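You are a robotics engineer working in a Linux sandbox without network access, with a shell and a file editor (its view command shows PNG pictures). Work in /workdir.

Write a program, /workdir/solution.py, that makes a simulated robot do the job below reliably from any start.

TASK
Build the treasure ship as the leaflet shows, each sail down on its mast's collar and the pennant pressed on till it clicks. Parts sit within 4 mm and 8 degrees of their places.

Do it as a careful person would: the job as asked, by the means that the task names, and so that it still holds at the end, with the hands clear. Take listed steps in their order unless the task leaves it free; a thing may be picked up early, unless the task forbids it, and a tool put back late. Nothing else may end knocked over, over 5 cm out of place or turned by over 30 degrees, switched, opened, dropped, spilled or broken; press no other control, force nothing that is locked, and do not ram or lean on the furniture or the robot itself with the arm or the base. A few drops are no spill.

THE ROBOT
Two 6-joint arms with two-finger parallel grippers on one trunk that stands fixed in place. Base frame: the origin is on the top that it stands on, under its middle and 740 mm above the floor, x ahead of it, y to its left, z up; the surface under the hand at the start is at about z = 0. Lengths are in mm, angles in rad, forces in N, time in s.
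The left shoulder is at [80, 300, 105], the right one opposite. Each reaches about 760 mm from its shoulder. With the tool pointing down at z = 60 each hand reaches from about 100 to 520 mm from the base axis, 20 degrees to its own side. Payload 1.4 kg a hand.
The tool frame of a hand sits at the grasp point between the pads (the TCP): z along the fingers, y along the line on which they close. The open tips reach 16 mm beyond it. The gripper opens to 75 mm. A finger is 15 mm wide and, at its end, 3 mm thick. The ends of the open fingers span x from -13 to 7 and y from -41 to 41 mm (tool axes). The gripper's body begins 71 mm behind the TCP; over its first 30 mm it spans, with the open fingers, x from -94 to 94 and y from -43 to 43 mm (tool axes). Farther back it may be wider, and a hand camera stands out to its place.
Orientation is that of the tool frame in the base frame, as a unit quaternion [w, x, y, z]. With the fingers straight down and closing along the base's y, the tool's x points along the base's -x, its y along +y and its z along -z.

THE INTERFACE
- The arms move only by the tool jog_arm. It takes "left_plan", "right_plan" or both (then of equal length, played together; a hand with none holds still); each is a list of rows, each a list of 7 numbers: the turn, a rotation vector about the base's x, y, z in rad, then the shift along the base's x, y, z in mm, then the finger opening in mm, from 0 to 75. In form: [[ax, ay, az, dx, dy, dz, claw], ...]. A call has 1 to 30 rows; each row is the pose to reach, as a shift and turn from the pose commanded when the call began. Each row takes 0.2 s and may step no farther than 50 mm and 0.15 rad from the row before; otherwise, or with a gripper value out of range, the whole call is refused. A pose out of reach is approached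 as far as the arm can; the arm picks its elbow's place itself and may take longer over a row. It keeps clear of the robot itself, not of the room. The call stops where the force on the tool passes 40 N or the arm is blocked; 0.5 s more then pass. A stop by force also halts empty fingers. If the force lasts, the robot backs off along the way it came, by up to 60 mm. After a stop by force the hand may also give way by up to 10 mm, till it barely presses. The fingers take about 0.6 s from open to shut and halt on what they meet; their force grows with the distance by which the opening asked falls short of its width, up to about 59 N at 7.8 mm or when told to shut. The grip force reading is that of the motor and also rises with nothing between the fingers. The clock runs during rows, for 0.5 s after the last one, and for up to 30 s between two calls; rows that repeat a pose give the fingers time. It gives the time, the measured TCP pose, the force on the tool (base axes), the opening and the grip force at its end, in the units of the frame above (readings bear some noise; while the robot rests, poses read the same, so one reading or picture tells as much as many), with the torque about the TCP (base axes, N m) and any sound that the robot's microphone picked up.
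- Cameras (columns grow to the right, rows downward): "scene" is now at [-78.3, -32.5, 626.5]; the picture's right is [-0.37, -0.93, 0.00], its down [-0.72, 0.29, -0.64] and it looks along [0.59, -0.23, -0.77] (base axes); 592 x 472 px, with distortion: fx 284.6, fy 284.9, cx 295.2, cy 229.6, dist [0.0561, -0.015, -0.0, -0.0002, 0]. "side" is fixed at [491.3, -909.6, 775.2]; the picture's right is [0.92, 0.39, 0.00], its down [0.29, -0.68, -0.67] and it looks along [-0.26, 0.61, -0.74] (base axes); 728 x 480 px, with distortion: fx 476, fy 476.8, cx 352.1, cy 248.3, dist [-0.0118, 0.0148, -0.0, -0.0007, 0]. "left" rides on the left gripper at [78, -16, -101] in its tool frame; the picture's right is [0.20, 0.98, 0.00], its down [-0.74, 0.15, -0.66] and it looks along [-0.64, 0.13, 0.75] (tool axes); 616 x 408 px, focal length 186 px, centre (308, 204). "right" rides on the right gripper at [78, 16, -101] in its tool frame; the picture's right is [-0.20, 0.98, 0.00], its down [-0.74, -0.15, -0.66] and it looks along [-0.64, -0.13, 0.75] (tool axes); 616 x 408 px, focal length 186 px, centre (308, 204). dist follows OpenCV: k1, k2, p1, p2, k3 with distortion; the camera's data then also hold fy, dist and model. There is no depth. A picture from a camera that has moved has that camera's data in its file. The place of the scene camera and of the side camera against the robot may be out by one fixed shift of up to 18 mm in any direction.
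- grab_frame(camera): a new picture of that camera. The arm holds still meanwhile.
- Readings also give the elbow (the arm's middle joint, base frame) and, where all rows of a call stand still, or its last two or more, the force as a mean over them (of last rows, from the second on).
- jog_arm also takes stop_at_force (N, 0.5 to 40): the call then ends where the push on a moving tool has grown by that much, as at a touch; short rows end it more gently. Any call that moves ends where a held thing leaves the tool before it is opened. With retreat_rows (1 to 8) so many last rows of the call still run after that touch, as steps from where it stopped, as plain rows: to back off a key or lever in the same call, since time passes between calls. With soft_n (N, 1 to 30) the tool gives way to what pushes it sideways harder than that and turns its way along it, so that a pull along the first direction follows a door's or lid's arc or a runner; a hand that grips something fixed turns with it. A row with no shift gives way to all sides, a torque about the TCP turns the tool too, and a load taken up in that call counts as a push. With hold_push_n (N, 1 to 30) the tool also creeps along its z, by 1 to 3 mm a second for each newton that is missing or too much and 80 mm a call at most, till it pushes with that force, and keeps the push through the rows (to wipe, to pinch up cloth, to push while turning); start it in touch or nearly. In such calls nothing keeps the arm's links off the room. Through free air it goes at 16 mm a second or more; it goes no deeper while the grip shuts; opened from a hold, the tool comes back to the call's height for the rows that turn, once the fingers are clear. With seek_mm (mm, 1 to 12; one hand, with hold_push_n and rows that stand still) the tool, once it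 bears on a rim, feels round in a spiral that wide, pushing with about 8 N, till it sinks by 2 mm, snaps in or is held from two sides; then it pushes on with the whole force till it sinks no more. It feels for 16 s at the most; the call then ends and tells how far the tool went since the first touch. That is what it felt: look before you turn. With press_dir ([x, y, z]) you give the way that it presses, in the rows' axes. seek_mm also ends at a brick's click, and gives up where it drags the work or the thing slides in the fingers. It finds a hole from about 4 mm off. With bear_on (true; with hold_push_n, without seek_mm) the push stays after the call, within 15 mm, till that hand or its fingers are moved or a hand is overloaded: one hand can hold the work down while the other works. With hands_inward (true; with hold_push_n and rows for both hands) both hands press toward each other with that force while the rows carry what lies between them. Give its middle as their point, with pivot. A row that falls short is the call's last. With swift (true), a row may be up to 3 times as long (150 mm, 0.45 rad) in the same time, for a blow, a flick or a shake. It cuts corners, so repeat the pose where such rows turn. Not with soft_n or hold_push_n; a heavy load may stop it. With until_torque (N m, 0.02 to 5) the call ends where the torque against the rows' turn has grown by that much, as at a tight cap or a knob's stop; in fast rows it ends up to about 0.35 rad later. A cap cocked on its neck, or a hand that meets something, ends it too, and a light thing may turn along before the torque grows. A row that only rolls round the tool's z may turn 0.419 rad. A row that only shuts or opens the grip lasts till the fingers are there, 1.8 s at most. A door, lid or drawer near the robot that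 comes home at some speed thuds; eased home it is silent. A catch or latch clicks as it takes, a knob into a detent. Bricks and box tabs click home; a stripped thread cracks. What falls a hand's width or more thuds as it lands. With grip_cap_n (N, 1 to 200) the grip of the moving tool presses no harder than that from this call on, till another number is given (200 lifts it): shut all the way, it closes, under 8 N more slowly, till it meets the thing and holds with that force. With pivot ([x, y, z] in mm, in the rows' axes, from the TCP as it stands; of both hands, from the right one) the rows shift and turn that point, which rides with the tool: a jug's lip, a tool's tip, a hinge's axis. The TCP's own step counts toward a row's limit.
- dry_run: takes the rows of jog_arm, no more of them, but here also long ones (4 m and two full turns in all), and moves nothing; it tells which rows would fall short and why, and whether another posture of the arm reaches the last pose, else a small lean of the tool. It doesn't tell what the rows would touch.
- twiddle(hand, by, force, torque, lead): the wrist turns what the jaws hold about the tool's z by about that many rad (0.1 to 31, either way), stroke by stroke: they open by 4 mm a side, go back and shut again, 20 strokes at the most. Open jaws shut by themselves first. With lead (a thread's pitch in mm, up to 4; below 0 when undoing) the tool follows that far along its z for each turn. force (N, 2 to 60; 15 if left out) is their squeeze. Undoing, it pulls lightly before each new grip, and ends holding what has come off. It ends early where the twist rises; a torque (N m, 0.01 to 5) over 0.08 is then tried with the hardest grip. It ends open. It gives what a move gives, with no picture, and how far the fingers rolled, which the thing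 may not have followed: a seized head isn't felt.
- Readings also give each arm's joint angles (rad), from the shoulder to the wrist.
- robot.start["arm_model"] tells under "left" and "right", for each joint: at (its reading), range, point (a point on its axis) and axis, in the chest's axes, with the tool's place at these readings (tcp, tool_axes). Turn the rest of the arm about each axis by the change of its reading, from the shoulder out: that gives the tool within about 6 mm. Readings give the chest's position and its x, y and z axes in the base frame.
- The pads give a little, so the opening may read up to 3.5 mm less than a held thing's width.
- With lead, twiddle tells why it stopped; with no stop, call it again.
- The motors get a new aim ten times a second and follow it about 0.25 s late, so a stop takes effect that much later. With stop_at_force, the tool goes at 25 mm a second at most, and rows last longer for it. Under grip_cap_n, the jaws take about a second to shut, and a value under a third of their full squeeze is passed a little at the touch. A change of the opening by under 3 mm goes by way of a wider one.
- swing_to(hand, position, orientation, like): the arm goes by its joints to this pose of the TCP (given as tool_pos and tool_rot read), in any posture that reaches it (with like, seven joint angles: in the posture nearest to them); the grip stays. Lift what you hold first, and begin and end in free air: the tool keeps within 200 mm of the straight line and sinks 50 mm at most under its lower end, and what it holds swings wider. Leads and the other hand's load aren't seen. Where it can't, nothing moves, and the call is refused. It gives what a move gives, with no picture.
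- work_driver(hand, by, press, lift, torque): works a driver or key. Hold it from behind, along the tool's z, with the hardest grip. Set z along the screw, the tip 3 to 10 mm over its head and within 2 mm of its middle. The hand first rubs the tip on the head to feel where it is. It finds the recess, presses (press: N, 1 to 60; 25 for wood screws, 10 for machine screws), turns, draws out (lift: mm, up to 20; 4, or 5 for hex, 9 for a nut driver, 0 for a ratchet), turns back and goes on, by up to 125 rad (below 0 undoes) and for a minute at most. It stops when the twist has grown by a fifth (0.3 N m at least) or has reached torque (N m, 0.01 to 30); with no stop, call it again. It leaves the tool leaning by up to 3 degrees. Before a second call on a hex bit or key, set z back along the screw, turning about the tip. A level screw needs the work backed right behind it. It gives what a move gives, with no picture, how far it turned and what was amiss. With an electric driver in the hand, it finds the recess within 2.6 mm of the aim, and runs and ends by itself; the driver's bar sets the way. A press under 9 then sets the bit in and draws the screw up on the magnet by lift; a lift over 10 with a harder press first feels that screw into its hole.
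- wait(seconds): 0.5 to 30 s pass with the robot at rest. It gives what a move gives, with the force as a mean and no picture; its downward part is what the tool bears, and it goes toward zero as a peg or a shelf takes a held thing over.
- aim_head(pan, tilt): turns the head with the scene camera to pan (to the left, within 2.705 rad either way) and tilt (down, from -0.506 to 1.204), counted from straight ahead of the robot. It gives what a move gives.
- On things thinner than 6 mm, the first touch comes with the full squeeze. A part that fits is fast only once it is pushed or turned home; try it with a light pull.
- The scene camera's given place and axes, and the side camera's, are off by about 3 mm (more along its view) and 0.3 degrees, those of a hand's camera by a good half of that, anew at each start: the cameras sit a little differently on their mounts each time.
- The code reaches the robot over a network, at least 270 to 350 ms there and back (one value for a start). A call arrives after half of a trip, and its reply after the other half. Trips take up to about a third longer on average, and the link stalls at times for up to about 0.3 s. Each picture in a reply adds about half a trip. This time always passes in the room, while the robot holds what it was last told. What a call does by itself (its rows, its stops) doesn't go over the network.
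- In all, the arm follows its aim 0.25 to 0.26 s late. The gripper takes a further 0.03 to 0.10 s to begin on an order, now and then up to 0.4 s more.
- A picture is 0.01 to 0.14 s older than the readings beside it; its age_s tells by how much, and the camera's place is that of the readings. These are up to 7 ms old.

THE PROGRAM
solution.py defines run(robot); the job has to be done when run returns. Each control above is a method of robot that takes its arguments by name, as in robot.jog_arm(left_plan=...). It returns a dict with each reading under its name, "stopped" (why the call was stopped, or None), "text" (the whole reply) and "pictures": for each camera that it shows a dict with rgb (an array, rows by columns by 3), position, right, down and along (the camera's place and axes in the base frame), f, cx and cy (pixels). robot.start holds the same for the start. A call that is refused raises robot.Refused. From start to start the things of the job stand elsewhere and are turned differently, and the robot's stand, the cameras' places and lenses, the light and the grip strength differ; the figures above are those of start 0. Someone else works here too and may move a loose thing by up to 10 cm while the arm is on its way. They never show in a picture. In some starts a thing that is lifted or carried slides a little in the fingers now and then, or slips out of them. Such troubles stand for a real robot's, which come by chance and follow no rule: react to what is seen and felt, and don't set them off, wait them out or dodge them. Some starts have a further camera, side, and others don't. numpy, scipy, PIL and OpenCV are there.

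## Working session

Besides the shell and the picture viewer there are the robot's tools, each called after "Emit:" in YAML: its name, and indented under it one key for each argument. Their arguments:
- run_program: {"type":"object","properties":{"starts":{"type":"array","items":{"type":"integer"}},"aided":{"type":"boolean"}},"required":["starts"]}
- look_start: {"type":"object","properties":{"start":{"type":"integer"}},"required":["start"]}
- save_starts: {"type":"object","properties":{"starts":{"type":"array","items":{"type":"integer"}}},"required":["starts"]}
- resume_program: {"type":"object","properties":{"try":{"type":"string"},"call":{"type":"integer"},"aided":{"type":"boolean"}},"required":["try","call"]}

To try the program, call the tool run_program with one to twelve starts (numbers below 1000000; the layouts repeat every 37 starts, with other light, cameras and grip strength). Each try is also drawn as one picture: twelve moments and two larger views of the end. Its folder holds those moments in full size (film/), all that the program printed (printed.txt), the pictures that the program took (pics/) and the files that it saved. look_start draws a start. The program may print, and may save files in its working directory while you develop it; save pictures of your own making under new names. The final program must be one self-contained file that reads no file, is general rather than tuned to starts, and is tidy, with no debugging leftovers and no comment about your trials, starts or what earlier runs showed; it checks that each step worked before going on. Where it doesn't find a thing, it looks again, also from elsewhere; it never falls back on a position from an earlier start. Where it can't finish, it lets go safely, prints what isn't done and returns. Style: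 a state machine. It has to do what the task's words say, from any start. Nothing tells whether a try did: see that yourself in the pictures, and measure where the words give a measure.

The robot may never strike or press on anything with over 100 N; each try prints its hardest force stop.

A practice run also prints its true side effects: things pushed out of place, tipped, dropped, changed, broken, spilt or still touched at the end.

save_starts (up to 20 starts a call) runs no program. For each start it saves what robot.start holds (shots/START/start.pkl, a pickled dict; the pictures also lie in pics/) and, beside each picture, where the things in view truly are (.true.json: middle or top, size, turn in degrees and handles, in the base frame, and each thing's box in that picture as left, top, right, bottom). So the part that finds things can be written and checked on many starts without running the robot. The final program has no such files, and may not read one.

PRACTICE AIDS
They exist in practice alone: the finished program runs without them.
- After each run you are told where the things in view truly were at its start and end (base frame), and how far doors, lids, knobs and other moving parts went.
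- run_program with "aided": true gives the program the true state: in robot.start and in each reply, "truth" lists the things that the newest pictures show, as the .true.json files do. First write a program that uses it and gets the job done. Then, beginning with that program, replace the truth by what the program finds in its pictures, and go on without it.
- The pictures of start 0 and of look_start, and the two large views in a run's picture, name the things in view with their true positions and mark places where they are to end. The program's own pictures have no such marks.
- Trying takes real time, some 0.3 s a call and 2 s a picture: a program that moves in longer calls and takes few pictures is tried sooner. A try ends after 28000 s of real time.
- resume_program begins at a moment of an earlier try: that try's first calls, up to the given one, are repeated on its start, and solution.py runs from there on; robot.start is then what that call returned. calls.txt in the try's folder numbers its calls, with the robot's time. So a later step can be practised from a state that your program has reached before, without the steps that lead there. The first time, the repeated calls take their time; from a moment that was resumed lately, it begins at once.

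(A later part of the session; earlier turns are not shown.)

Emit:
run_program:
  starts: [152,174,175,179,180,181,183,149,150,151,153,154]
  aided: true

```text
start 152: the program ran to its end; ended at 1546 s after 616 calls; force stops 0; side effects: none; picture: runs/028_start152/film.png
truly, at the start (base frame, mm): ship hull middle [342.0, 8.0, 29.0], turned -102.0 degrees; short mast middle [410.0, -215.0, 81.0], turned -90.0 degrees; small sail middle [211.0, -118.0, 37.0], turned -9.0 degrees; tall mast middle [410.0, -285.0, 108.0], turned -90.0 degrees; large sail middle [331.0, -248.0, 58.0], turned -90.0 degrees; short mast middle [410.0, -355.0, 81.0], turned -90.0 degrees; small sail middle [533.0, -437.0, 37.0], turned -174.0 degrees; ship cabin middle [219.0, 86.0, 14.0], turned -174.0 degrees; cabin roof middle [546.0, 319.0, 13.0], turned -79.0 degrees; treasure chest middle [235.0, 7.0, 15.0], turned 172.0 degrees; barrel middle [139.0, 204.0, 15.0], turned -55.0 degrees; barrel middle [234.0, 333.0, 23.0], turned -134.0 degrees; rudder middle [395.0, 383.0, 36.0], turned -90.0 degrees; masthead pennant middle [133.0, -262.0, 13.0], turned 111.0 degrees; ship rigging tray middle [325.0, -285.0, 13.0], turned -90.0 degrees; ship cargo tray middle [325.0, 325.0, 12.0], turned -90.0 degrees
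truly, at the end (base frame, mm): ship hull middle [342.0, 8.0, 29.0], turned -102.0 degrees; short mast middle [324.0, -83.0, 89.0], turned -57.0 degrees; small sail middle [370.0, 130.0, 118.0], turned -101.0 degrees; tall mast middle [338.0, -10.0, 116.0], turned -49.0 degrees; large sail middle [345.0, 17.0, 149.0], turned -101.0 degrees; short mast middle [365.0, 113.0, 89.0], turned -57.0 degrees; small sail middle [329.0, -66.0, 119.0], turned -102.0 degrees; ship cabin middle [356.0, 75.0, 54.0], turned -102.0 degrees; cabin roof middle [357.0, 75.0, 74.0], turned -102.0 degrees; treasure chest middle [345.0, 22.0, 45.0], turned 78.0 degrees; barrel middle [311.0, -41.0, 45.0], turned 142.0 degrees; barrel middle [350.0, -49.0, 45.0], turned 109.0 degrees; rudder middle [371.0, 146.0, 34.0], turned -102.0 degrees; masthead pennant middle [341.0, 5.0, 219.0], turned -102.0 degrees; ship cargo tray middle [325.0, 325.0, 12.0], turned -90.0 degrees; ship rigging tray middle [325.0, -285.0, 13.0], turned -90.0 degrees
The ship is built.
616 2717 268 284

start 174: the program ran to its end; ended at 1423 s after 588 calls; force stops 0; side effects: none; picture: runs/028_start174/film.png
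truly, at the start (base frame, mm): ship hull middle [252.0, -103.0, 29.0], turned 1.0 degrees; short mast middle [410.0, -315.0, 81.0], turned -90.0 degrees; small sail middle [269.0, -424.0, 45.0], turned 36.0 degrees; tall mast middle [410.0, -385.0, 108.0], turned -90.0 degrees; large sail middle [331.0, -348.0, 58.0], turned -90.0 degrees; short mast middle [410.0, -455.0, 81.0], turned -90.0 degrees; small sail middle [370.0, -201.0, 37.0], turned -95.0 degrees; ship cabin middle [88.0, 30.0, 14.0], turned 94.0 degrees; cabin roof middle [231.0, 22.0, 13.0], turned 68.0 degrees; treasure chest middle [361.0, 268.0, 23.0], turned -153.0 degrees; barrel middle [232.0, 119.0, 23.0], turned 39.0 degrees; barrel middle [295.0, 330.0, 23.0], turned 124.0 degrees; rudder middle [394.0, 303.0, 36.0], turned -84.0 degrees; masthead pennant middle [504.0, -518.0, 13.0], turned 122.0 degrees; ship cargo tray middle [330.0, 239.0, 12.0], turned -84.0 degrees; ship rigging tray middle [325.0, -385.0, 13.0], turned -90.0 degrees
truly, at the end (base frame, mm): ship hull middle [252.0, -103.0, 29.0], turned 1.0 degrees; short mast middle [345.0, -100.0, 89.0], turned -11.0 degrees; small sail middle [127.0, -104.0, 118.0], turned 5.0 degrees; tall mast middle [271.0, -102.0, 116.0], turned -31.0 degrees; large sail middle [243.0, -101.0, 149.0], turned 1.0 degrees; short mast middle [144.0, -104.0, 89.0], turned -44.0 degrees; small sail middle [328.0, -98.0, 119.0], turned -1.0 degrees; ship cabin middle [183.0, -104.0, 54.0], turned -179.0 degrees; cabin roof middle [183.0, -103.0, 74.0], turned 1.0 degrees; treasure chest middle [238.0, -103.0, 45.0], turned -180.0 degrees; barrel middle [307.0, -122.0, 45.0], turned 100.0 degrees; barrel middle [306.0, -83.0, 45.0], turned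 126.0 degrees; rudder middle [111.0, -105.0, 34.0], turned 1.0 degrees; masthead pennant middle [256.0, -102.0, 219.0], turned 0.0 degrees; ship cargo tray middle [330.0, 239.0, 12.0], turned -84.0 degrees; ship rigging tray middle [325.0, -385.0, 13.0], turned -90.0 degrees
The ship is built.
588 2576 237 235

start 175: the program ran to its end; ended at 1493 s after 594 calls; force stops 0; side effects: none; picture: runs/028_start175/film.png
truly, at the start (base frame, mm): ship hull middle [310.0, -67.0, 29.0], turned -6.0 degrees; short mast middle [393.0, -213.0, 81.0], turned -92.0 degrees; small sail middle [348.0, 58.0, 37.0], turned 56.0 degrees; tall mast middle [390.0, -283.0, 108.0], turned -92.0 degrees; large sail middle [313.0, -243.0, 58.0], turned -92.0 degrees; short mast middle [388.0, -353.0, 81.0], turned -92.0 degrees; small sail middle [282.0, -171.0, 45.0], turned -172.0 degrees; ship cabin middle [239.0, 113.0, 14.0], turned 26.0 degrees; cabin roof middle [386.0, 162.0, 13.0], turned 77.0 degrees; treasure chest middle [172.0, 215.0, 15.0], turned -70.0 degrees; barrel middle [159.0, 138.0, 15.0], turned -28.0 degrees; barrel middle [181.0, 42.0, 15.0], turned 1.0 degrees; rudder middle [413.0, 411.0, 36.0], turned -87.0 degrees; masthead pennant middle [453.0, -447.0, 13.0], turned 95.0 degrees; ship cargo tray middle [346.0, 350.0, 12.0], turned -87.0 degrees; ship rigging tray middle [305.0, -280.0, 13.0], turned -92.0 degrees
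truly, at the end (base frame, mm): ship hull middle [310.0, -67.0, 29.0], turned -6.0 degrees; short mast middle [203.0, -55.0, 89.0], turned -81.0 degrees; small sail middle [186.0, -51.0, 119.0], turned -6.0 degrees; tall mast middle [327.0, -69.0, 116.0], turned -52.0 degrees; large sail middle [299.0, -64.0, 149.0], turned -7.0 degrees; short mast middle [402.0, -76.0, 89.0], turned 6.0 degrees; small sail middle [384.0, -73.0, 119.0], turned -4.0 degrees; ship cabin middle [241.0, -60.0, 54.0], turned -6.0 degrees; cabin roof middle [242.0, -59.0, 74.0], turned -6.0 degrees; treasure chest middle [296.0, -66.0, 45.0], turned 174.0 degrees; barrel middle [362.0, -93.0, 45.0], turned 26.0 degrees; barrel middle [365.0, -53.0, 45.0], turned 175.0 degrees; rudder middle [169.0, -52.0, 34.0], turned -6.0 degrees; masthead pennant middle [311.0, -67.0, 219.0], turned -6.0 degrees; ship cargo tray middle [346.0, 350.0, 12.0], turned -87.0 degrees; ship rigging tray middle [305.0, -280.0, 13.0], turned -92.0 degrees
The ship is built.
594 2605 247 235

start 179: the program ran to its end; ended at 1283 s after 506 calls; force stops 0; side effects: none; picture: runs/028_start179/film.png
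truly, at the start (base frame, mm): ship hull middle [175.0, 54.0, 29.0], turned -107.0 degrees; short mast middle [410.0, -165.0, 81.0], turned -90.0 degrees; small sail middle [311.0, -318.0, 45.0], turned -31.0 degrees; tall mast middle [410.0, -235.0, 108.0], turned -90.0 degrees; large sail middle [331.0, -198.0, 58.0], turned -90.0 degrees; short mast middle [410.0, -305.0, 81.0], turned -90.0 degrees; small sail middle [272.0, -176.0, 45.0], turned 133.0 degrees; ship cabin middle [390.0, 295.0, 22.0], turned 45.0 degrees; cabin roof middle [332.0, 528.0, 16.0], turned -9.0 degrees; treasure chest middle [267.0, 453.0, 23.0], turned 112.0 degrees; barrel middle [347.0, 193.0, 15.0], turned 73.0 degrees; barrel middle [611.0, 415.0, 15.0], turned 76.0 degrees; rudder middle [391.0, 439.0, 36.0], turned -89.0 degrees; masthead pennant middle [368.0, -196.0, 21.0], turned -85.0 degrees; ship rigging tray middle [325.0, -235.0, 13.0], turned -90.0 degrees; ship cargo tray middle [322.0, 381.0, 12.0], turned -89.0 degrees
truly, at the end (base frame, mm): ship hull middle [175.0, 54.0, 29.0], turned -107.0 degrees; short mast middle [207.0, 157.0, 89.0], turned -93.0 degrees; small sail middle [157.0, -19.0, 119.0], turned -106.0 degrees; tall mast middle [171.0, 37.0, 116.0], turned -31.0 degrees; large sail middle [180.0, 64.0, 149.0], turned -104.0 degrees; short mast middle [150.0, -35.0, 89.0], turned -62.0 degrees; small sail middle [212.0, 173.0, 118.0], turned -103.0 degrees; ship cabin middle [195.0, 120.0, 54.0], turned 73.0 degrees; cabin roof middle [196.0, 120.0, 74.0], turned -107.0 degrees; treasure chest middle [179.0, 67.0, 45.0], turned -106.0 degrees; barrel middle [179.0, -4.0, 45.0], turned 116.0 degrees; barrel middle [141.0, 8.0, 45.0], turned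 14.0 degrees; rudder middle [216.0, 189.0, 34.0], turned -107.0 degrees; masthead pennant middle [177.0, 53.0, 219.0], turned -107.0 degrees; ship rigging tray middle [325.0, -234.0, 13.0], turned -90.0 degrees; ship cargo tray middle [322.0, 381.0, 12.0], turned -89.0 degrees
The ship is built.
506 2262 197 226

start 180: the program ran to its end; ended at 1525 s after 621 calls; force stops 0; side effects: none; picture: runs/028_start180/film.png
truly, at the start (base frame, mm): ship hull middle [217.0, -19.0, 29.0], turned -154.0 degrees; short mast middle [410.0, -265.0, 81.0], turned -90.0 degrees; small sail middle [226.0, -280.0, 45.0], turned -114.0 degrees; tall mast middle [410.0, -335.0, 108.0], turned -90.0 degrees; large sail middle [331.0, -298.0, 58.0], turned -90.0 degrees; short mast middle [410.0, -405.0, 81.0], turned -90.0 degrees; small sail middle [167.0, -170.0, 37.0], turned -135.0 degrees; ship cabin middle [412.0, 56.0, 14.0], turned 113.0 degrees; cabin roof middle [258.0, 358.0, 21.0], turned 79.0 degrees; treasure chest middle [601.0, 247.0, 15.0], turned 142.0 degrees; barrel middle [216.0, 206.0, 23.0], turned 57.0 degrees; barrel middle [217.0, 295.0, 23.0], turned 92.0 degrees; rudder middle [374.0, 309.0, 36.0], turned -102.0 degrees; masthead pennant middle [348.0, -552.0, 13.0], turned 154.0 degrees; ship rigging tray middle [325.0, -335.0, 13.0], turned -90.0 degrees; ship cargo tray middle [293.0, 268.0, 12.0], turned -102.0 degrees
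truly, at the end (base frame, mm): ship hull middle [217.0, -19.0, 29.0], turned -154.0 degrees; short mast middle [134.0, -61.0, 89.0], turned -73.0 degrees; small sail middle [151.0, -56.0, 119.0], turned -155.0 degrees; tall mast middle [200.0, -29.0, 116.0], turned -37.0 degrees; large sail middle [226.0, -18.0, 150.0], turned -153.0 degrees; short mast middle [313.0, 28.0, 89.0], turned -4.0 degrees; small sail middle [329.0, 35.0, 119.0], turned -152.0 degrees; ship cabin middle [278.0, 12.0, 54.0], turned -154.0 degrees; cabin roof middle [278.0, 12.0, 74.0], turned 26.0 degrees; treasure chest middle [229.0, -13.0, 45.0], turned -154.0 degrees; barrel middle [177.0, -61.0, 45.0], turned 22.0 degrees; barrel middle [160.0, -26.0, 45.0], turned 93.0 degrees; rudder middle [343.0, 44.0, 34.0], turned -154.0 degrees; masthead pennant middle [214.0, -23.0, 219.0], turned -152.0 degrees; ship cargo tray middle [293.0, 271.0, 12.0], turned -103.0 degrees; ship rigging tray middle [325.0, -335.0, 13.0], turned -90.0 degrees
fetch: the barrel isn't seen where it should be
fetch: the barrel isn't seen where it should be
lay_down: the left arm fell short
The ship is built.
621 2693 241 230

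start 181: the program ran to its end; ended at 1836 s after 631 calls; force stops 0; side effects: none; picture: runs/028_start181/film.png
truly, at the start (base frame, mm): ship hull middle [220.0, 75.0, 29.0], turned -33.0 degrees; short mast middle [410.0, -115.0, 81.0], turned -90.0 degrees; small sail middle [77.0, -145.0, 37.0], turned 79.0 degrees; tall mast middle [410.0, -185.0, 108.0], turned -90.0 degrees; large sail middle [331.0, -148.0, 58.0], turned -90.0 degrees; short mast middle [410.0, -255.0, 81.0], turned -90.0 degrees; small sail middle [282.0, -140.0, 45.0], turned 85.0 degrees; ship cabin middle [260.0, 515.0, 22.0], turned -11.0 degrees; cabin roof middle [272.0, 255.0, 13.0], turned -108.0 degrees; treasure chest middle [324.0, 428.0, 23.0], turned -79.0 degrees; barrel middle [167.0, 375.0, 15.0], turned 36.0 degrees; barrel middle [467.0, 246.0, 15.0], turned -27.0 degrees; rudder middle [403.0, 492.0, 36.0], turned -88.0 degrees; masthead pennant middle [506.0, -200.0, 13.0], turned 76.0 degrees; ship rigging tray middle [325.0, -185.0, 13.0], turned -90.0 degrees; ship cargo tray middle [335.0, 432.0, 12.0], turned -88.0 degrees
truly, at the end (base frame, mm): ship hull middle [220.0, 75.0, 29.0], turned -32.0 degrees; short mast middle [299.0, 26.0, 89.0], turned -74.0 degrees; small sail middle [286.0, 38.0, 119.0], turned -35.0 degrees; tall mast middle [236.0, 67.0, 116.0], turned -46.0 degrees; large sail middle [213.0, 84.0, 149.0], turned -32.0 degrees; short mast middle [130.0, 133.0, 89.0], turned -12.0 degrees; small sail middle [117.0, 145.0, 119.0], turned -34.0 degrees; ship cabin middle [162.0, 112.0, 54.0], turned 147.0 degrees; cabin roof middle [162.0, 112.0, 74.0], turned 147.0 degrees; treasure chest middle [208.0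, 82.0, 45.0], turned 147.0 degrees; barrel middle [255.0, 29.0, 45.0], turned 169.0 degrees; barrel middle [277.0, 63.0, 45.0], turned 106.0 degrees; rudder middle [403.0, 492.0, 36.0], turned -88.0 degrees; masthead pennant middle [223.0, 77.0, 219.0], turned -33.0 degrees; ship rigging tray middle [325.0, -185.0, 13.0], turned -90.0 degrees; ship cargo tray middle [335.0, 432.0, 12.0], turned -88.0 degrees
search: the rudder isn't found
search: the rudder isn't found
Not done: rudder
631 3030 398 234

start 183: the program ran to its end; ended at 1333 s after 511 calls; force stops 0; side effects: none; picture: runs/028_start183/film.png
truly, at the start (base frame, mm): ship hull middle [291.0, 107.0, 29.0], turned -6.0 degrees; short mast middle [410.0, -115.0, 81.0], turned -90.0 degrees; small sail middle [144.0, -173.0, 37.0], turned 37.0 degrees; tall mast middle [410.0, -185.0, 108.0], turned -90.0 degrees; large sail middle [331.0, -148.0, 58.0], turned -90.0 degrees; short mast middle [410.0, -255.0, 81.0], turned -90.0 degrees; small sail middle [416.0, -384.0, 37.0], turned -26.0 degrees; ship cabin middle [251.0, 271.0, 14.0], turned -80.0 degrees; cabin roof middle [539.0, 374.0, 13.0], turned 66.0 degrees; treasure chest middle [375.0, 218.0, 15.0], turned 8.0 degrees; barrel middle [433.0, 216.0, 15.0], turned 93.0 degrees; barrel middle [147.0, 476.0, 15.0], turned -42.0 degrees; rudder middle [390.0, 479.0, 36.0], turned -91.0 degrees; masthead pennant middle [229.0, 11.0, 13.0], turned 157.0 degrees; ship rigging tray middle [325.0, -185.0, 13.0], turned -90.0 degrees; ship cargo tray middle [319.0, 423.0, 12.0], turned -91.0 degrees
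truly, at the end (base frame, mm): ship hull middle [291.0, 107.0, 29.0], turned -5.0 degrees; short mast middle [184.0, 118.0, 89.0], turned -101.0 degrees; small sail middle [366.0, 105.0, 119.0], turned -10.0 degrees; tall mast middle [309.0, 106.0, 116.0], turned -66.0 degrees; large sail middle [282.0, 110.0, 149.0], turned -5.0 degrees; short mast middle [383.0, 100.0, 89.0], turned -49.0 degrees; small sail middle [167.0, 121.0, 119.0], turned -6.0 degrees; ship cabin middle [222.0, 114.0, 54.0], turned -6.0 degrees; cabin roof middle [223.0, 114.0, 74.0], turned -6.0 degrees; treasure chest middle [277.0, 108.0, 45.0], turned -6.0 degrees; barrel middle [343.0, 82.0, 45.0], turned 72.0 degrees; barrel middle [347.0, 122.0, 45.0], turned 57.0 degrees; rudder middle [150.0, 121.0, 34.0], turned -5.0 degrees; masthead pennant middle [295.0, 109.0, 219.0], turned -6.0 degrees; ship rigging tray middle [325.0, -185.0, 13.0], turned -90.0 degrees; ship cargo tray middle [319.0, 423.0, 12.0], turned -91.0 degrees
The ship is built.
511 2406 236 238

start 149: the program ran to its end; ended at 1324 s after 541 calls; force stops 0; side effects: none; picture: runs/028_start149/film.png
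truly, at the start (base frame, mm): ship hull middle [282.0, 8.0, 29.0], turned 177.0 degrees; short mast middle [391.0, -225.0, 81.0], turned -80.0 degrees; small sail middle [250.0, -89.0, 37.0], turned 91.0 degrees; tall mast middle [402.0, -294.0, 108.0], turned -81.0 degrees; large sail middle [318.0, -270.0, 58.0], turned -81.0 degrees; short mast middle [413.0, -363.0, 81.0], turned -81.0 degrees; small sail middle [279.0, -338.0, 45.0], turned 141.0 degrees; ship cabin middle [244.0, 212.0, 22.0], turned 109.0 degrees; cabin roof middle [352.0, 349.0, 21.0], turned -34.0 degrees; treasure chest middle [295.0, 102.0, 15.0], turned -176.0 degrees; barrel middle [460.0, 21.0, 15.0], turned -163.0 degrees; barrel middle [202.0, 122.0, 15.0], turned -125.0 degrees; rudder middle [414.0, 337.0, 36.0], turned -94.0 degrees; masthead pennant middle [199.0, -300.0, 21.0], turned 21.0 degrees; ship cargo tray middle [340.0, 285.0, 12.0], turned -94.0 degrees; ship rigging tray middle [318.0, -308.0, 13.0], turned -81.0 degrees
truly, at the end (base frame, mm): ship hull middle [282.0, 8.0, 29.0], turned 177.0 degrees; short mast middle [390.0, 2.0, 89.0], turned -18.0 degrees; small sail middle [407.0, 1.0, 118.0], turned 180.0 degrees; tall mast middle [264.0, 7.0, 116.0], turned -18.0 degrees; large sail middle [292.0, 5.0, 149.0], turned 178.0 degrees; short mast middle [190.0, 11.0, 89.0], turned -78.0 degrees; small sail middle [207.0, 9.0, 119.0], turned 180.0 degrees; ship cabin middle [351.0, 5.0, 54.0], turned -3.0 degrees; cabin roof middle [351.0, 5.0, 74.0], turned -3.0 degrees; treasure chest middle [296.0, 7.0, 45.0], turned 177.0 degrees; barrel middle [229.0, 30.0, 45.0], turned 104.0 degrees; barrel middle [227.0, -10.0, 45.0], turned -97.0 degrees; rudder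 middle [423.0, 1.0, 34.0], turned 177.0 degrees; masthead pennant middle [280.0, 5.0, 219.0], turned 179.0 degrees; ship cargo tray middle [340.0, 285.0, 12.0], turned -94.0 degrees; ship rigging tray middle [318.0, -308.0, 13.0], turned -81.0 degrees
The ship is built.
541 2337 228 236

start 150: the program ran to its end; ended at 1482 s after 588 calls; force stops 0; side effects: none; picture: runs/028_start150/film.png
truly, at the start (base frame, mm): ship hull middle [303.0, -211.0, 29.0], turned -88.0 degrees; short mast middle [344.0, -451.0, 81.0], turned -78.0 degrees; small sail middle [162.0, -221.0, 37.0], turned -109.0 degrees; tall mast middle [358.0, -520.0, 108.0], turned -78.0 degrees; large sail middle [274.0, -500.0, 58.0], turned -78.0 degrees; short mast middle [373.0, -588.0, 81.0], turned -78.0 degrees; small sail middle [34.0, -489.0, 37.0], turned 43.0 degrees; ship cabin middle [523.0, 82.0, 14.0], turned -49.0 degrees; cabin roof middle [289.0, 40.0, 21.0], turned -171.0 degrees; treasure chest middle [252.0, 119.0, 23.0], turned -24.0 degrees; barrel middle [257.0, 176.0, 23.0], turned -16.0 degrees; barrel middle [417.0, -121.0, 15.0], turned 49.0 degrees; rudder middle [345.0, 133.0, 36.0], turned -90.0 degrees; masthead pennant middle [288.0, -581.0, 21.0], turned 78.0 degrees; ship rigging tray middle [275.0, -538.0, 13.0], turned -78.0 degrees; ship cargo tray middle [275.0, 75.0, 12.0], turned -90.0 degrees
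truly, at the end (base frame, mm): ship hull middle [304.0, -220.0, 29.0], turned -88.0 degrees; short mast middle [301.0, -113.0, 89.0], turned 32.0 degrees; small sail middle [302.0, -96.0, 119.0], turned -88.0 degrees; tall mast middle [304.0, -239.0, 116.0], turned -35.0 degrees; large sail middle [304.0, -211.0, 149.0], turned -87.0 degrees; short mast middle [307.0, -313.0, 89.0], turned 27.0 degrees; small sail middle [308.0, -296.0, 119.0], turned -88.0 degrees; ship cabin middle [302.0, -151.0, 54.0], turned -88.0 degrees; cabin roof middle [302.0, -151.0, 74.0], turned 92.0 degrees; treasure chest middle [303.0, -206.0, 45.0], turned -88.0 degrees; barrel middle [286.0, -275.0, 45.0], turned -59.0 degrees; barrel middle [325.0, -274.0, 45.0], turned 36.0 degrees; rudder middle [299.0, -79.0, 34.0], turned -88.0 degrees; masthead pennant middle [304.0, -224.0, 219.0], turned -88.0 degrees; ship rigging tray middle [275.0, -538.0, 13.0], turned -78.0 degrees; ship cargo tray middle [275.0, 75.0, 12.0], turned -90.0 degrees
The ship is built.
588 2677 256 239

start 151: the program ran to its end; ended at 1640 s after 636 calls; force stops 0; side effects: none; picture: runs/028_start151/film.png
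truly, at the start (base frame, mm): ship hull middle [314.0, 37.0, 29.0], turned 90.0 degrees; short mast middle [382.0, -196.0, 81.0], turned -96.0 degrees; small sail middle [418.0, -432.0, 37.0], turned 160.0 degrees; tall mast middle [375.0, -266.0, 108.0], turned -96.0 degrees; large sail middle [301.0, -222.0, 58.0], turned -96.0 degrees; short mast middle [369.0, -336.0, 81.0], turned -96.0 degrees; small sail middle [300.0, -310.0, 45.0], turned 118.0 degrees; ship cabin middle [193.0, 142.0, 14.0], turned 63.0 degrees; cabin roof middle [584.0, 329.0, 13.0], turned 35.0 degrees; treasure chest middle [156.0, -11.0, 15.0], turned -152.0 degrees; barrel middle [343.0, 257.0, 23.0], turned -89.0 degrees; barrel middle [99.0, 156.0, 15.0], turned 128.0 degrees; rudder middle [391.0, 388.0, 36.0], turned -89.0 degrees; masthead pennant middle [419.0, 82.0, 13.0], turned -61.0 degrees; ship cargo tray middle [322.0, 329.0, 12.0], turned -89.0 degrees; ship rigging tray middle [291.0, -258.0, 13.0], turned -96.0 degrees
truly, at the end (base frame, mm): ship hull middle [314.0, 37.0, 29.0], turned 90.0 degrees; short mast middle [313.0, -71.0, 89.0], turned -46.0 degrees; small sail middle [312.0, -88.0, 118.0], turned 93.0 degrees; tall mast middle [312.0, 55.0, 116.0], turned -46.0 degrees; large sail middle [310.0, 26.0, 149.0], turned 90.0 degrees; short mast middle [313.0, 130.0, 89.0], turned -103.0 degrees; small sail middle [310.0, 113.0, 119.0], turned 87.0 degrees; ship cabin middle [314.0, -32.0, 54.0], turned 89.0 degrees; cabin roof middle [314.0, -32.0, 74.0], turned 89.0 degrees; treasure chest middle [314.0, 23.0, 45.0], turned 90.0 degrees; barrel middle [294.0, 91.0, 45.0], turned -144.0 degrees; barrel middle [334.0, 91.0, 45.0], turned 144.0 degrees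; rudder middle [313.0, -104.0, 34.0], turned 90.0 degrees; masthead pennant middle [310.0, 39.0, 219.0], turned 90.0 degrees; ship cargo tray middle [322.0, 329.0, 12.0], turned -89.0 degrees; ship rigging tray middle [291.0, -258.0, 13.0], turned -96.0 degrees
fetch: the barrel isn't seen where it should be
The ship is built.
636 2954 273 230

start 153: the program ran to its end; ended at 1321 s after 547 calls; force stops 0; side effects: none; picture: runs/028_start153/film.png
truly, at the start (base frame, mm): ship hull middle [274.0, 66.0, 29.0], turned -87.0 degrees; short mast middle [360.0, -165.0, 81.0], turned -90.0 degrees; small sail middle [128.0, 122.0, 37.0], turned -19.0 degrees; tall mast middle [360.0, -235.0, 108.0], turned -90.0 degrees; large sail middle [281.0, -198.0, 58.0], turned -90.0 degrees; short mast middle [360.0, -305.0, 81.0], turned -90.0 degrees; small sail middle [125.0, -21.0, 37.0], turned -23.0 degrees; ship cabin middle [240.0, 481.0, 22.0], turned -106.0 degrees; cabin roof middle [320.0, 304.0, 21.0], turned 29.0 degrees; treasure chest middle [182.0, 37.0, 15.0], turned -5.0 degrees; barrel middle [427.0, 408.0, 15.0], turned -22.0 degrees; barrel middle [160.0, 173.0, 15.0], turned 123.0 degrees; rudder middle [353.0, 450.0, 36.0], turned -89.0 degrees; masthead pennant middle [459.0, -319.0, 13.0], turned -72.0 degrees; ship rigging tray middle [275.0, -235.0, 13.0], turned -90.0 degrees; ship cargo tray middle [285.0, 390.0, 12.0], turned -89.0 degrees
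truly, at the end (base frame, mm): ship hull middle [274.0, 67.0, 29.0], turned -87.0 degrees; short mast middle [270.0, 174.0, 89.0], turned -72.0 degrees; small sail middle [271.0, 191.0, 118.0], turned -87.0 degrees; tall mast middle [276.0, 49.0, 116.0], turned -72.0 degrees; large sail middle [276.0, 78.0, 149.0], turned -87.0 degrees; short mast middle [280.0, -25.0, 89.0], turned -42.0 degrees; small sail middle [281.0, -8.0, 118.0], turned -88.0 degrees; ship cabin middle [271.0, 135.0, 54.0], turned -88.0 degrees; cabin roof middle [271.0, 135.0, 74.0], turned 92.0 degrees; treasure chest middle [274.0, 80.0, 45.0], turned -87.0 degrees; barrel middle [258.0, 11.0, 45.0], turned -169.0 degrees; barrel middle [297.0, 13.0, 45.0], turned 126.0 degrees; rudder middle [267.0, 208.0, 34.0], turned -87.0 degrees; masthead pennant middle [276.0, 66.0, 219.0], turned -87.0 degrees; ship cargo tray middle [284.0, 391.0, 12.0], turned -89.0 degrees; ship rigging tray middle [275.0, -235.0, 13.0], turned -90.0 degrees
The ship is built.
547 2354 205 227

start 154: the program ran to its end; ended at 1316 s after 556 calls; force stops 0; side effects: none; picture: runs/028_start154/film.png
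truly, at the start (base frame, mm): ship hull middle [301.0, 215.0, 29.0], turned 82.0 degrees; short mast middle [417.0, -16.0, 81.0], turned -90.0 degrees; small sail middle [434.0, 100.0, 37.0], turned -89.0 degrees; tall mast middle [418.0, -86.0, 108.0], turned -90.0 degrees; large sail middle [339.0, -50.0, 58.0], turned -90.0 degrees; short mast middle [418.0, -156.0, 81.0], turned -90.0 degrees; small sail middle [154.0, -86.0, 37.0], turned 87.0 degrees; ship cabin middle [248.0, 625.0, 22.0], turned 116.0 degrees; cabin roof middle [77.0, 442.0, 13.0], turned 55.0 degrees; treasure chest middle [430.0, 468.0, 23.0], turned 13.0 degrees; barrel middle [454.0, 335.0, 15.0], turned -125.0 degrees; barrel middle [173.0, 255.0, 15.0], turned 123.0 degrees; rudder middle [403.0, 593.0, 36.0], turned -92.0 degrees; masthead pennant middle [103.0, 86.0, 13.0], turned -27.0 degrees; treasure ship leaflet middle [586.0, 200.0, 133.0], turned -91.0 degrees; ship rigging tray middle [333.0, -87.0, 13.0], turned -90.0 degrees
truly, at the end (base frame, mm): ship hull middle [301.0, 215.0, 29.0], turned 82.0 degrees; short mast middle [285.0, 108.0, 89.0], turned -28.0 degrees; small sail middle [282.0, 91.0, 119.0], turned 84.0 degrees; tall mast middle [302.0, 232.0, 116.0], turned -52.0 degrees; large sail middle [296.0, 204.0, 149.0], turned 81.0 degrees; short mast middle [313.0, 307.0, 89.0], turned -111.0 degrees; small sail middle [307.0, 290.0, 119.0], turned 78.0 degrees; ship cabin middle [291.0, 146.0, 54.0], turned 82.0 degrees; cabin roof middle [292.0, 146.0, 74.0], turned 82.0 degrees; treasure chest middle [299.0, 201.0, 45.0], turned -98.0 degrees; barrel middle [289.0, 271.0, 45.0], turned 152.0 degrees; barrel middle [329.0, 265.0, 45.0], turned 86.0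 degrees; rudder middle [281.0, 75.0, 34.0], turned 82.0 degrees; masthead pennant middle [299.0, 216.0, 219.0], turned 81.0 degrees; ship cargo tray middle [331.0, 537.0, 12.0], turned -91.0 degrees; ship rigging tray middle [332.0, -86.0, 13.0], turned -90.0 degrees
fetch: the roof has moved
fetch: the left arm fell short
choose: no way to bring the roof to its place
The ship is built.
556 2397 256 259
```

```bash
cd /workdir && cp -r src old/src_028 && cat src/75_survey.py; grep -E "rudder|cargo" runs/028_start181/suspects.txt | head -20 | cut -c1-150
```

```text
# --------------------------------------------------------------------------
# Finding things: the big ones with the scene camera, the parts with the hands' cameras.
# --------------------------------------------------------------------------

ROUGHLY = spread(10, 10, 0.4, 4)
Suspect = namedtuple("Suspect", "odds kind pose views")


@functools.lru_cache(maxsize=None)
def viewpoints(side):
    """Postures all over the table in which the hand's camera looks down, and the camera's poses."""
    joints = np.random.default_rng(0).uniform((-1.8, -0.8, 1.15, 0.0, -0.7, -1.9), (1.8, 1.1, 2.6, 1.35, 0.7, 1.9), (14000, 6))
    tools = forward(side, joints)
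    cameras, (x, _, z) = tools @ camera_mount(side), tools[:, :3, 3].T
    good = (cameras[:, 2, 2] < -0.3) & (tools[:, 2, 2] < -0.4) & (z > 120) & (cameras[:, 2, 3] > 130) & (z < 380) & (x > 40) & (x < 620)
    return joints[good], cameras[good]


def point_camera(rig, points, weights, near, arms=(), ignored=(), used=(), faces=np.eye(3)):
    """Bring a camera to where it best sees some points and the broad side of faces, from so near, and not from where it has been."""
    best = 0.0, None, None
    centre = np.average(points, axis=0, weights=weights)
    for arm in arms or rig.arms.values():
        joints, cameras = viewpoints(arm.side)
        x, y, z = np.moveaxis(apply(inverse(cameras), points).astype(np.float32), -1, 0)
        framed = (np.abs(x) < 1.4 * z) & (y > -0.95 * z) & (y < np.minimum(np.maximum(np.abs(x) - 0.55 * z, -0.1 * z), 0.3 * z))
        worth = framed * np.clip(3 - 2 * np.sqrt(x * x + y * y + z * z) / near, 0, 1) * weights
        sights, other = unit(cameras[:, :3, 3] - centre), rig.other(arm)
        ease = norm(sights @ faces) / (1 + norm((joints - arm.joints) * JOINT_WEIGHTS) / 2500)
        for eye in used:
            ease *= np.clip(norm(np.cross(sights, unit(eye - centre))) / (0.9 if other.held else 0.5), 0.1, 1)
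        order = np.argsort(-worth.sum(1) * ease)[:3000]
        space, screens = rig.space(arm), rig.bodies(*ignored) + ([other.gripper()] if other.held else [])
        free = (i for batch in np.array_split(order, 60) for i in batch[space.gap(joints[batch]) > 22])
        for i in itertools.islice(free, 12):
            value = worth[i] @ unscreened(points, cameras[i, :3, 3], screens) * ease[i]
            best = max(best, (value, arm, joints[i]), key=lambda choice: choice[0])
    _, arm, joints = best
    if arm is None:
        raise Setback("no camera gets a view")
    if not rig.other(arm).held:
        rig.park(rig.other(arm), joints)
    rig.travel(arm, joints)
    return arm


def point_camera_at(rig, shape, pose, near=235, **options):
    points = apply(pose, shape.skin[::10])
    return point_camera(rig, points, np.ones(len(points)), near, faces=pose[:3, :3] / np.sqrt(shape.high - shape.low), **options)


def sighting_of(view, kind, pose, doubt, screens):
    """The best fit near a pose, and how much speaks for it in edges and colour."""
    sighting = fit_shape(view, kind.shape, pose, doubt, screens)
    return sighting, min(sighting.quality, sighting.telltale + 0.17) * math.sqrt(paint_agreement(view, kind.shape, sighting.pose, screens))


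def scene_view(rig, pan=0.0):
    rig.robot.aim_head(pan=pan, tilt=0.9)
    view = View(rig.robot.grab_frame(camera="scene")["pictures"]["scene"])
    view.blot_balls(np.vstack([arm.balls() for arm in rig.arms.values()]))
    view.balance(view.cast_at(np.linspace(HEAD_BALLS[1, :3], HEAD_BALLS[8, :3], 60), "steel"))
    return view


def find_table(rig):
    """Raise the arms where they are, and fence the table off from the room around it."""
    for arm in rig.arms.values():
        rig.calibrate_camera(arm)
        rig.follow(arm, [arm.joints, RAISED + arm.joints * (1, 0, 0, 0, 0, 1)])
        rig.calibrate_camera(arm)
    rig.table = (_, right), (far, left) = table_bounds(scene_view(rig))
    note("table", rig.table.ravel())  # dev
    rig.barriers += [block(2000, 2000, 2000, shift(x, y, 0)) for x, y in ((far + 1000, 0), (0, left + 1020), (0, right - 1020))]


def tray_sightings(view, kinds, poses):
    """The score, the fit and the kind for trays at about these poses, turned any way; the wooden fittings tell which way is right."""
    for bare, quarter in itertools.product(poses, BARE_TRAY.symmetries):
        pose = fit_shape(view, BARE_TRAY.shape, bare @ quarter, ROUGHLY).pose
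        for kind in kinds:
            sighting, score = sighting_of(view, kind, pose, spread(1, 1, 0.1, 0.2), [])
            fittings = apply(pose, kind.shape.points[kind.shape.points[:, 2] > 15])
            wooden = likeness(view.sample(view.project(fittings)[0]), np.array(PAINT["wood"]))
            yield score + 0.0006 * ((wooden - 0.3) * view.shows(fittings)).sum(), sighting, kind


def note_fixture(rig, thing, pose):
    rig.note_resting(thing, shift(*pose[:2, 3], 0) @ turn(2, heading(pose)))
    rig.belief.loosen(thing, spread(8, 0, 0, 0))


def fixture_sightings(rig, view, kind):
    """The score, the fit and the kind of what may be such a fixture, away from the known ones. A tray may turn out to be the other."""
    maps, places = EdgeMaps(view.halved(), rig.bodies()), table_places(rig.table, 9)
    for thing in rig.things:
        places = places[norm((places - thing.middle)[:, :2]) > (240 if thing.kind in TRAYS else 130)]
    if kind in TRAYS:
        kinds = [tray for tray in TRAYS if all(thing.kind is not tray for thing in rig.things)]
        return tray_sightings(view, kinds, maps.spot(BARE_TRAY, [np.eye(4)], places, 5, 3))
    return [(*sighting_of(view, kind, pose, ROUGHLY, [])[::-1], kind) for pose in maps.spot(kind, [np.eye(4)], places, 4, 4)]


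def find_fixtures(rig):
    """Find the hull, the leaflet and the trays; the head and the arms turn till they are all seen."""
    camera, missing = Node(np.eye(4)), [HULL, LEAFLET, *TRAYS]
    for widest, pan in itertools.product((1.3, 0.1, 0.6), (0, -0.45, 0.45)):
        if not missing:
            return
        for arm in rig.arms.values():
            rig.park(arm, widest=widest)
        view = scene_view(rig, pan)
        camera.local = view.pose
        rig.belief.reset(camera, spread(9, 9, 0.3, 0.3))
        seen = {}  # dev
        for sought in list(missing):
            score, sighting, kind = max(fixture_sightings(rig, view, sought), key=lambda found: found[0], default=(0, None, None))
            if score > 0.5:
                missing.remove(kind)
                note_fixture(rig, Thing(kind), sighting.pose)
                rig.measure(view, camera, rig.things[-1])
                seen[rig.things[-1]] = score  # dev
        dev_look(rig, None, view, seen)  # dev


def find_fixture_again(rig, thing):
    """Look for the hull or a tray that has been moved; what lay on it is taken to have gone along."""
    old, riders = thing.pose, [other for other in rig.things if other.kind.pinches
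                               and (np.abs(apply(inverse(thing.pose), other.middle)) < thing.shape.high)[:2].all()]
    top = max(apply(other.pose, other.shape.corners)[:, 2].max() for other in riders + [thing])
    rig.landmarks[thing], rig.unexplored = SEEN, [block(*2 * thing.shape.high[:2] + 160, top, old)]
    for arm in sorted(rig.arms.values(), key=lambda arm: norm(arm.tool.pose[:3, 3] - thing.middle)):
        with contextlib.suppress(Setback):
            rig.park(arm)
    rig.unexplored, view = [], scene_view(rig)
    places = table_places(rig.table, 9)
    poses = EdgeMaps(view.halved(), []).spot(thing.kind, [np.eye(4)], places[norm(places - old[:3, 3]) < 250], 6, 4)
    poses = [old] + [shift(pose[:3, 3]) @ turn(2, heading(old)) for pose in poses] + [pose for pose in poses if abs(heading(inverse(old) @ pose)) < 0.7]
    sighting, score = max((sighting_of(view, thing.kind, pose, ROUGHLY, []) for pose in poses), key=lambda found: found[1])
    if score < 0.35:
        raise Setback(f"the {thing.kind.name} isn't found")
    note_fixture(rig, thing, sighting.pose)
    riders = [other for other in riders if other.parent is World]
    for other in riders:
        other.local, other.parent = inverse(old) @ other.local, thing
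    calibrate_arm(rig, min(rig.arms.values(), key=lambda arm: (bool(arm.held), norm(arm_base(arm.side) - thing.middle))), thing)
    for other in riders:
        rig.note_resting(other, other.pose)


def calibrate_arm(rig, arm, landmark):
    """Look at a landmark till it is clear how far the arm is off its readings."""
    used = []
    for _ in range(4):
        with contextlib.suppress(Setback):
            point_camera_at(rig, landmark.shape, landmark.pose, 290, arms=[arm], ignored=[landmark], used=used)
            if rig.look(arm, landmark)[0] > 0.6:
                return
        used.append(arm.camera.pose[:3, 3])


def table_view(rig, arm):
    """A hand camera's view without the robot."""
    view = rig.hand_view(arm)
    view.blot_balls(np.vstack([FIXED_BALLS - (0, 0, 0, 6), rig.other(arm).balls()]))
    view.blot(view.clear, arm.gripper()[0].solids, arm.tool.pose)
    return view


def confirm_tray(rig, tray):
    """See from near by whether a tray stands as it seemed to from afar."""
    arm = point_camera_at(rig, tray.shape, tray.pose, 380, ignored=[tray])
    view, places = table_view(rig, arm), table_places(rig.table, 6)
    poses = EdgeMaps(view.halved(), []).spot(BARE_TRAY, [np.eye(4)], places[norm(places - tray.middle) < 150], 3, 3)
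    score, sighting, _ = max(tray_sightings(view, [tray.kind], poses + [tray.pose]), key=lambda found: found[0])
    note("confirm", tray.kind.name, score, sighting_of(view, tray.kind, tray.pose, ROUGHLY, [])[1], dd(sighting.pose, tray.pose))  # dev
    if score > next(tray_sightings(view, [tray.kind], [tray.pose]))[0] + 0.06:
        note_fixture(rig, tray, sighting.pose)
    rig.look(arm, tray, view=view)


def floor_heights(rig, places):
    """The height of the table, tray or deck at each place."""
    heights = np.zeros(len(places))
    for thing in rig.things:
        level = {HULL: DECK, RIGGING_TRAY: TRAY_FLOOR, CARGO_TRAY: TRAY_FLOOR}.get(thing.kind)
        if level:
            near = np.flatnonzero(norm(places[:, :2] - thing.middle[:2]) < thing.shape.radius)
            over = thing.shape.inside(apply(inverse(thing.pose), places[near] * (1, 1, 0) + (0, 0, level - 2))).any(1)
            heights[near[over]] = level
    return heights


def hiding_places(rig, missing, margin=0):
    """Blocks round wherever parts may stand that haven't been found: low all over the table, and high where masts may be."""
    blocks = [block(800, 1800, 85, shift(400, 0, 0))]
    if any(thing.kind in MASTS for thing in missing):
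        racks = [thing.pose @ shift(0, 50 - margin / 2, 0) for thing in rig.things if thing.kind is RIGGING_TRAY]
        blocks += [block(190 + margin, 110 + 2 * margin, 215, rack) for rack in racks] or [block(500, 1800, 215, shift(490, 0, 0))]
    return blocks


class Search:
    """A look over the table for missing parts. A part counts as found once views from several sides speak for it."""

    RANGE, EVEN, WORTH_A_LOOK, SURE = 390.0, 0.42, 0.07, 0.33  # EVEN is the score of a fit that speaks neither way.

    def __init__(self, rig, missing, fallen, around=None):
        self.rig, self.missing, self.fallen, self.suspects = rig, missing, fallen, []
        grids = table_places(rig.table, 3), table_places(rig.table, 36)
        self.places, self.cells = (grid + np.outer(floor_heights(rig, grid), Z) for grid in grids)
        self.cells = self.cells + 15 * Z
        self.unseen = unscreened(self.cells, np.array([150.0, 0, 900]), rig.bodies()) * 1.0
        self.unseen *= ball_gaps(np.insert(self.cells, 3, 0, axis=1), FIXED_BALLS) > 0
        if not fallen:
            self.places = self.places[self.places[:, 2] < DECK]
        rig.unexplored = hiding_places(rig, missing) if around is None else []
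        if around is not None:
            self.places = self.places[norm(self.places[:, :2] - around[:2]) < 230]
            self.unseen *= np.exp(-0.5 * (norm(self.cells[:, :2] - around[:2]) / 90) ** 2)
        self.unseen /= self.unseen.sum()

    def run(self, most_views):
        for _ in range(most_views):
            self.suspects = sorted((s for s in self.suspects if self.is_wanted(s)), key=lambda s: -s.odds)
            left = self.unseen.sum()
            if not self.missing or (left < 0.12 and not self.suspects):
                break
            aimed = self.suspects.pop(0) if self.suspects and self.suspects[0].odds > 0.6 * left - 0.06 else None
            with contextlib.suppress(Setback):
                self.take_in(self.face(aimed) if aimed else point_camera(self.rig, self.cells, self.unseen, 290), aimed)
        self.rig.unexplored = []

    def face(self, suspect, **options):
        return point_camera_at(self.rig, suspect.kind.shape, suspect.pose, used=[view.eye for view in suspect.views], **options)

    def is_wanted(self, suspect):
        """Whether such a part is missing, and no known thing fills its place or stands in line with it."""
        core, eye = apply(suspect.pose, suspect.kind.shape.skin[::8]), suspect.views[0].eye
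        taken = any((thing.shape.distance(apply(inverse(thing.pose), core + 3 * Z)) < 2).mean() > 0.35 for thing in self.rig.things)
        parts = [(thing.shape, thing.pose) for thing in self.rig.things if thing.kind.pinches]
        in_line = unscreened(core + 40 * unit(core - eye), eye, parts).mean() < 0.4
        return not taken and not in_line and any(thing.kind is suspect.kind for thing in self.missing)

    def judge(self, view, camera, kind, pose):
        """How much a view speaks for a part at about this pose; 0 where too little of it would show."""
        screens, skin = self.rig.bodies(), kind.shape.skin[::4]
        if view.shows(apply(pose, skin), screens).mean() < 0.5:
            return 0.0
        doubt = resting_doubt(kind, pose, 1.0, 3.0) + self.rig.belief.doubt(World, camera, pose[:3, 3])
        sighting, score = sighting_of(view, kind, pose, doubt, screens)
        if sighting.count < 20 or view.shows(apply(sighting.pose, skin), screens).mean() < 0.5:
            return 0.0
        return score - self.EVEN - 0.03 * (lean(pose) > 0.3) - 0.06 * (lean(pose) > 2.5)

    def take_in(self, arm, aimed):
        rig, view = self.rig, table_view(self.rig, arm)
        rig.look(arm, *(thing for thing in rig.things if thing.kind is HULL), view=view)
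        found = {self.accept(suspect, arm): suspect for suspect in self.confirm(view, arm, aimed) if self.is_wanted(suspect)}
        self.scan(view, arm)
        for thing, suspect in found.items():
            if rig.belief.own_doubt(thing)[2, 2] > 1:
                rig.look(self.face(suspect._replace(views=[view]), ignored=[thing]), thing)

    def confirm(self, view, arm, aimed):
        """Weigh the suspects that a view shows from a new side; gives those that are sure now, the surest first."""
        waiting, sure = [], []
        for suspect in [aimed] * bool(aimed) + self.suspects:
            middle = apply(suspect.pose, suspect.kind.shape.middle)
            fresh = all(norm(unit(middle - view.eye) - unit(middle - earlier.eye)) > 0.3 for earlier in suspect.views)
            shown = suspect is aimed or (fresh and norm(middle - view.eye) < self.RANGE)
            odds = self.judge(view, arm.camera, suspect.kind, suspect.pose) * (1 if fresh else 0.5) if shown else 0.0
            dev_suspect("again", suspect, odds)  # dev
            weighed = suspect._replace(odds=suspect.odds + odds, views=suspect.views + [view])
            if odds > self.WORTH_A_LOOK / 2 and weighed.odds > self.SURE:
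                sure.append(weighed)
            elif odds and weighed.odds > self.WORTH_A_LOOK * 0.7 * len(weighed.views) and odds > -self.WORTH_A_LOOK:
                waiting.append(weighed)
            elif not odds and suspect is not aimed:
                waiting.append(suspect)
        self.suspects = waiting
        return sorted(sure, key=lambda s: -s.odds)

    def accept(self, suspect, arm):
        """Take a suspect as found, resting in the way that best fits all views of it."""
        kind, view, poses = suspect.kind, suspect.views[-1], [suspect.pose]
        if not self.rig.stand_at(kind, suspect.pose):
            maps, apart = self.edge_maps(view), norm((self.places - apply(suspect.pose, kind.shape.middle))[:, :2])
            poses += [pose for rest in kind.rests for pose in maps.spot(kind, [rest], self.places[apart < kind.shape.radius], 3, 3)]
        thing = next(thing for thing in self.missing if thing.kind is kind)
        self.missing.remove(thing)
        self.rig.note_resting(thing, max(poses, key=lambda pose: sum(self.judge(seen, arm.camera, kind, pose) for seen in suspect.views)))
        self.rig.measure(view, arm.camera, thing)
        note("found", thing.kind.name, suspect.odds, len(suspect.views), truth_of(thing))  # dev
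        return thing

    def edge_maps(self, view):
        return EdgeMaps(view, [body for body in self.rig.bodies() if not (self.fallen and body[0] is HULL.shape)])

    def scan(self, view, arm):
        rig, maps, places = self.rig, self.edge_maps(view), self.places[norm(self.places - view.eye) < self.RANGE]
        for kind in dict.fromkeys(thing.kind for thing in self.missing):
            poses = [pose for _, _, pose in rig.stands(kind) if kind not in SAILS and norm(pose[:3, 3] - view.eye) < self.RANGE]
            rests = kind.rests[bool(poses):None if self.fallen else 1]
            poses += maps.spot(kind, rests, places, *((10, 5) if self.fallen else (5, 2)))
            suspects = [Suspect(self.judge(view, arm.camera, kind, pose), kind, pose, [view]) for pose in poses]
            self.suspects += [suspect for suspect in suspects if suspect.odds > self.WORTH_A_LOOK]
            for suspect in suspects: dev_suspect("spot", suspect, None)  # dev
        self.unseen *= 1 - 0.9 * view.shows(self.cells, rig.bodies()) * np.clip((self.RANGE + 20 - norm(self.cells - view.eye)) / 100, 0, 1)


def survey(rig):
    """Find all things at the start; gives the parts that weren't found."""
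    find_table(rig)
    find_fixtures(rig)
    parts = [Thing(step.kind) for step in STEPS]
    hull = next((thing for thing in rig.things if thing.kind is HULL), None)
    if hull is None:
        return parts
    rig.unexplored = hiding_places(rig, parts, 90)
    for arm in rig.arms.values():
        calibrate_arm(rig, arm, hull)
    for tray in [thing for thing in rig.things if thing.kind in TRAYS]:
        with contextlib.suppress(Setback):
            confirm_tray(rig, tray)
    Search(rig, parts, fallen=False).run(32)
    if parts:
        Search(rig, parts, fallen=True).run(26)
    rig.landmarks = {thing: SEEN for thing in rig.things if thing.kind in LANDMARKS}
    return parts
71 spot rudder |0.02 0.00| [250. 421.  28.] e-153.0,-71.2,-7.9 y10 t79/1 z7
80 spot rudder |0.02 0.00| [ 313. -176.   28.] e-89.9,-668.2,-7.9 y22 t79/1 z7
80 spot rudder |0.05 0.00| [ 250. -206.   28.] e-153.0,-697.8,-7.9 y-174 t79/1 z7
108 spot rudder |0.10 0.00| [415. 481.  28.] e11.9,-11.1,-7.4 y-39 t39/1 z7
110 again rudder |0.10 -0.32| [415. 481.  28.] e11.9,-11.1,-7.4 y-39 t39/1 z7
253 spot rudder |0.00 0.00| [ 253. -215.   36.] e-150.0,-707.0,-0.4 y6 t180/1 z7
253 spot rudder |0.07 0.00| [ 253. -212.   36.] e-150.0,-704.0,0.0 y-172 t0/1 z7
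253 spot rudder |0.00 0.00| [ 250. -203.   28.] e-153.0,-694.8,-8.3 y-174 t114/1 z7
268 spot rudder |0.04 0.00| [418. 454.  28.] e15.1,-38.2,-7.9 y34 t79/1 z7
273 again rudder |0.07 -0.25| [ 253. -212.   36.] e-150.0,-704.0,0.0 y-172 t0/1 z7
289 spot rudder |0.11 0.00| [ 250. -209.   36.] e-153.0,-701.0,0.0 y-172 t0/1 z7
289 spot rudder |0.03 0.00| [ 313. -176.   28.] e-90.1,-667.8,-7.9 y-150 t79/1 z7
289 spot rudder |0.01 0.00| [ 250. -209.   36.] e-153.0,-701.0,-0.4 y6 t180/1 z7
289 spot rudder |0.02 0.00| [ 313. -176.   28.] e-90.1,-667.8,-7.9 y-162 t79/1 z7
305 spot rudder |0.01 0.00| [ 271. -110.   28.] e-132.0,-601.9,-7.4 y161 t39/1 z7
308 again rudder |0.11 -0.22| [ 250. -209.   36.] e-153.0,-701.0,0.0 y-172 t0/1 z7
317 spot rudder |0.01 0.00| [427. 475.  28.] e24.2,-17.0,-8.3 y83 t114/1 z7
```

```bash
cd /workdir && W=200 ./lg 028_181 0 95 | grep -E "cargo|rudder|STATE|found" | cut -c1-170 | head -50
```

```text
0/0 STATE survey None
12/17 look s | hull 0.75 e3.8,2.2,-0.0 y1 t0/0 z0 | leaflet 0.70 | cargo 0.76 | rig 0.74 
19/62 look r | hull 0.89 e2.8,0.3,0.0 y1 t0/0 z0 | rig 0.75 | cargo 0.74 
22/74 confirm cargo 0.89 0.82 [-1.9 9.3 10.4 0.1 -0.2 90. ]
22/74 look l | hull 0.73 e2.5,1.0,-0.0 y1 t0/0 z0 | cargo 0.86 
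28/103 look l | cargo 0.50 | hull 0.77 e2.8,1.0,-0.0 y1 t0/0 z0
30/119 look l | cargo 0.63 
35/145 found small sail 0.87 2 e3.2,0.2,0.0 y-0 t0/0 z8
35/145 found large sail 0.59 2 e2.2,0.9,-0.0 y1 t0/0 z8
38/165 found short mast 0.83 2 e1.7,1.8,-0.0 y0 t0/0 z8
38/165 found tall mast 0.72 2 e2.0,2.3,-0.0 y0 t0/0 z8
38/165 found barrel 0.48 2 e-0.3,-0.8,-0.0 y0 t0/0 z0
41/178 found small sail 0.65 2 e2.2,0.3,0.0 y-0 t0/0 z0
45/197 found short mast 0.67 2 e3.3,-0.0,-0.0 y0 t0/0 z8
47/206 found pennant 0.65 2 e2.3,1.4,-0.0 y-2 t0/0 z0
50/217 look l | cargo 0.69 
50/217 found barrel 0.63 2 e3.5,0.2,-0.0 y0 t0/0 z0
50/217 found roof 0.59 2 e2.5,1.5,-0.0 y1 t0/0 z0
50/217 found chest 0.56 2 e0.2,-0.4,-0.5 y0 t0/0 z8
52/227 look l | cargo 0.83 
58/252 look l | cargo 0.82 
60/259 look l | cargo 0.89 
69/288 look l | hull 0.75 e2.0,1.4,-0.0 y1 t0/0 z0 | rig 0.81 | cargo 0.88 
71/307 look l | cargo 0.65 
73/326 look l | cargo 0.63 
73/326 found cabin 0.92 2 e1.3,9.7,-2.3 y0 t1/0 z8
75/340 look l | cargo 0.69 | cabin 0.89 e1.2,9.5,-1.5 y1 t1/0 z8
83/370 look l | cargo 0.68 
```

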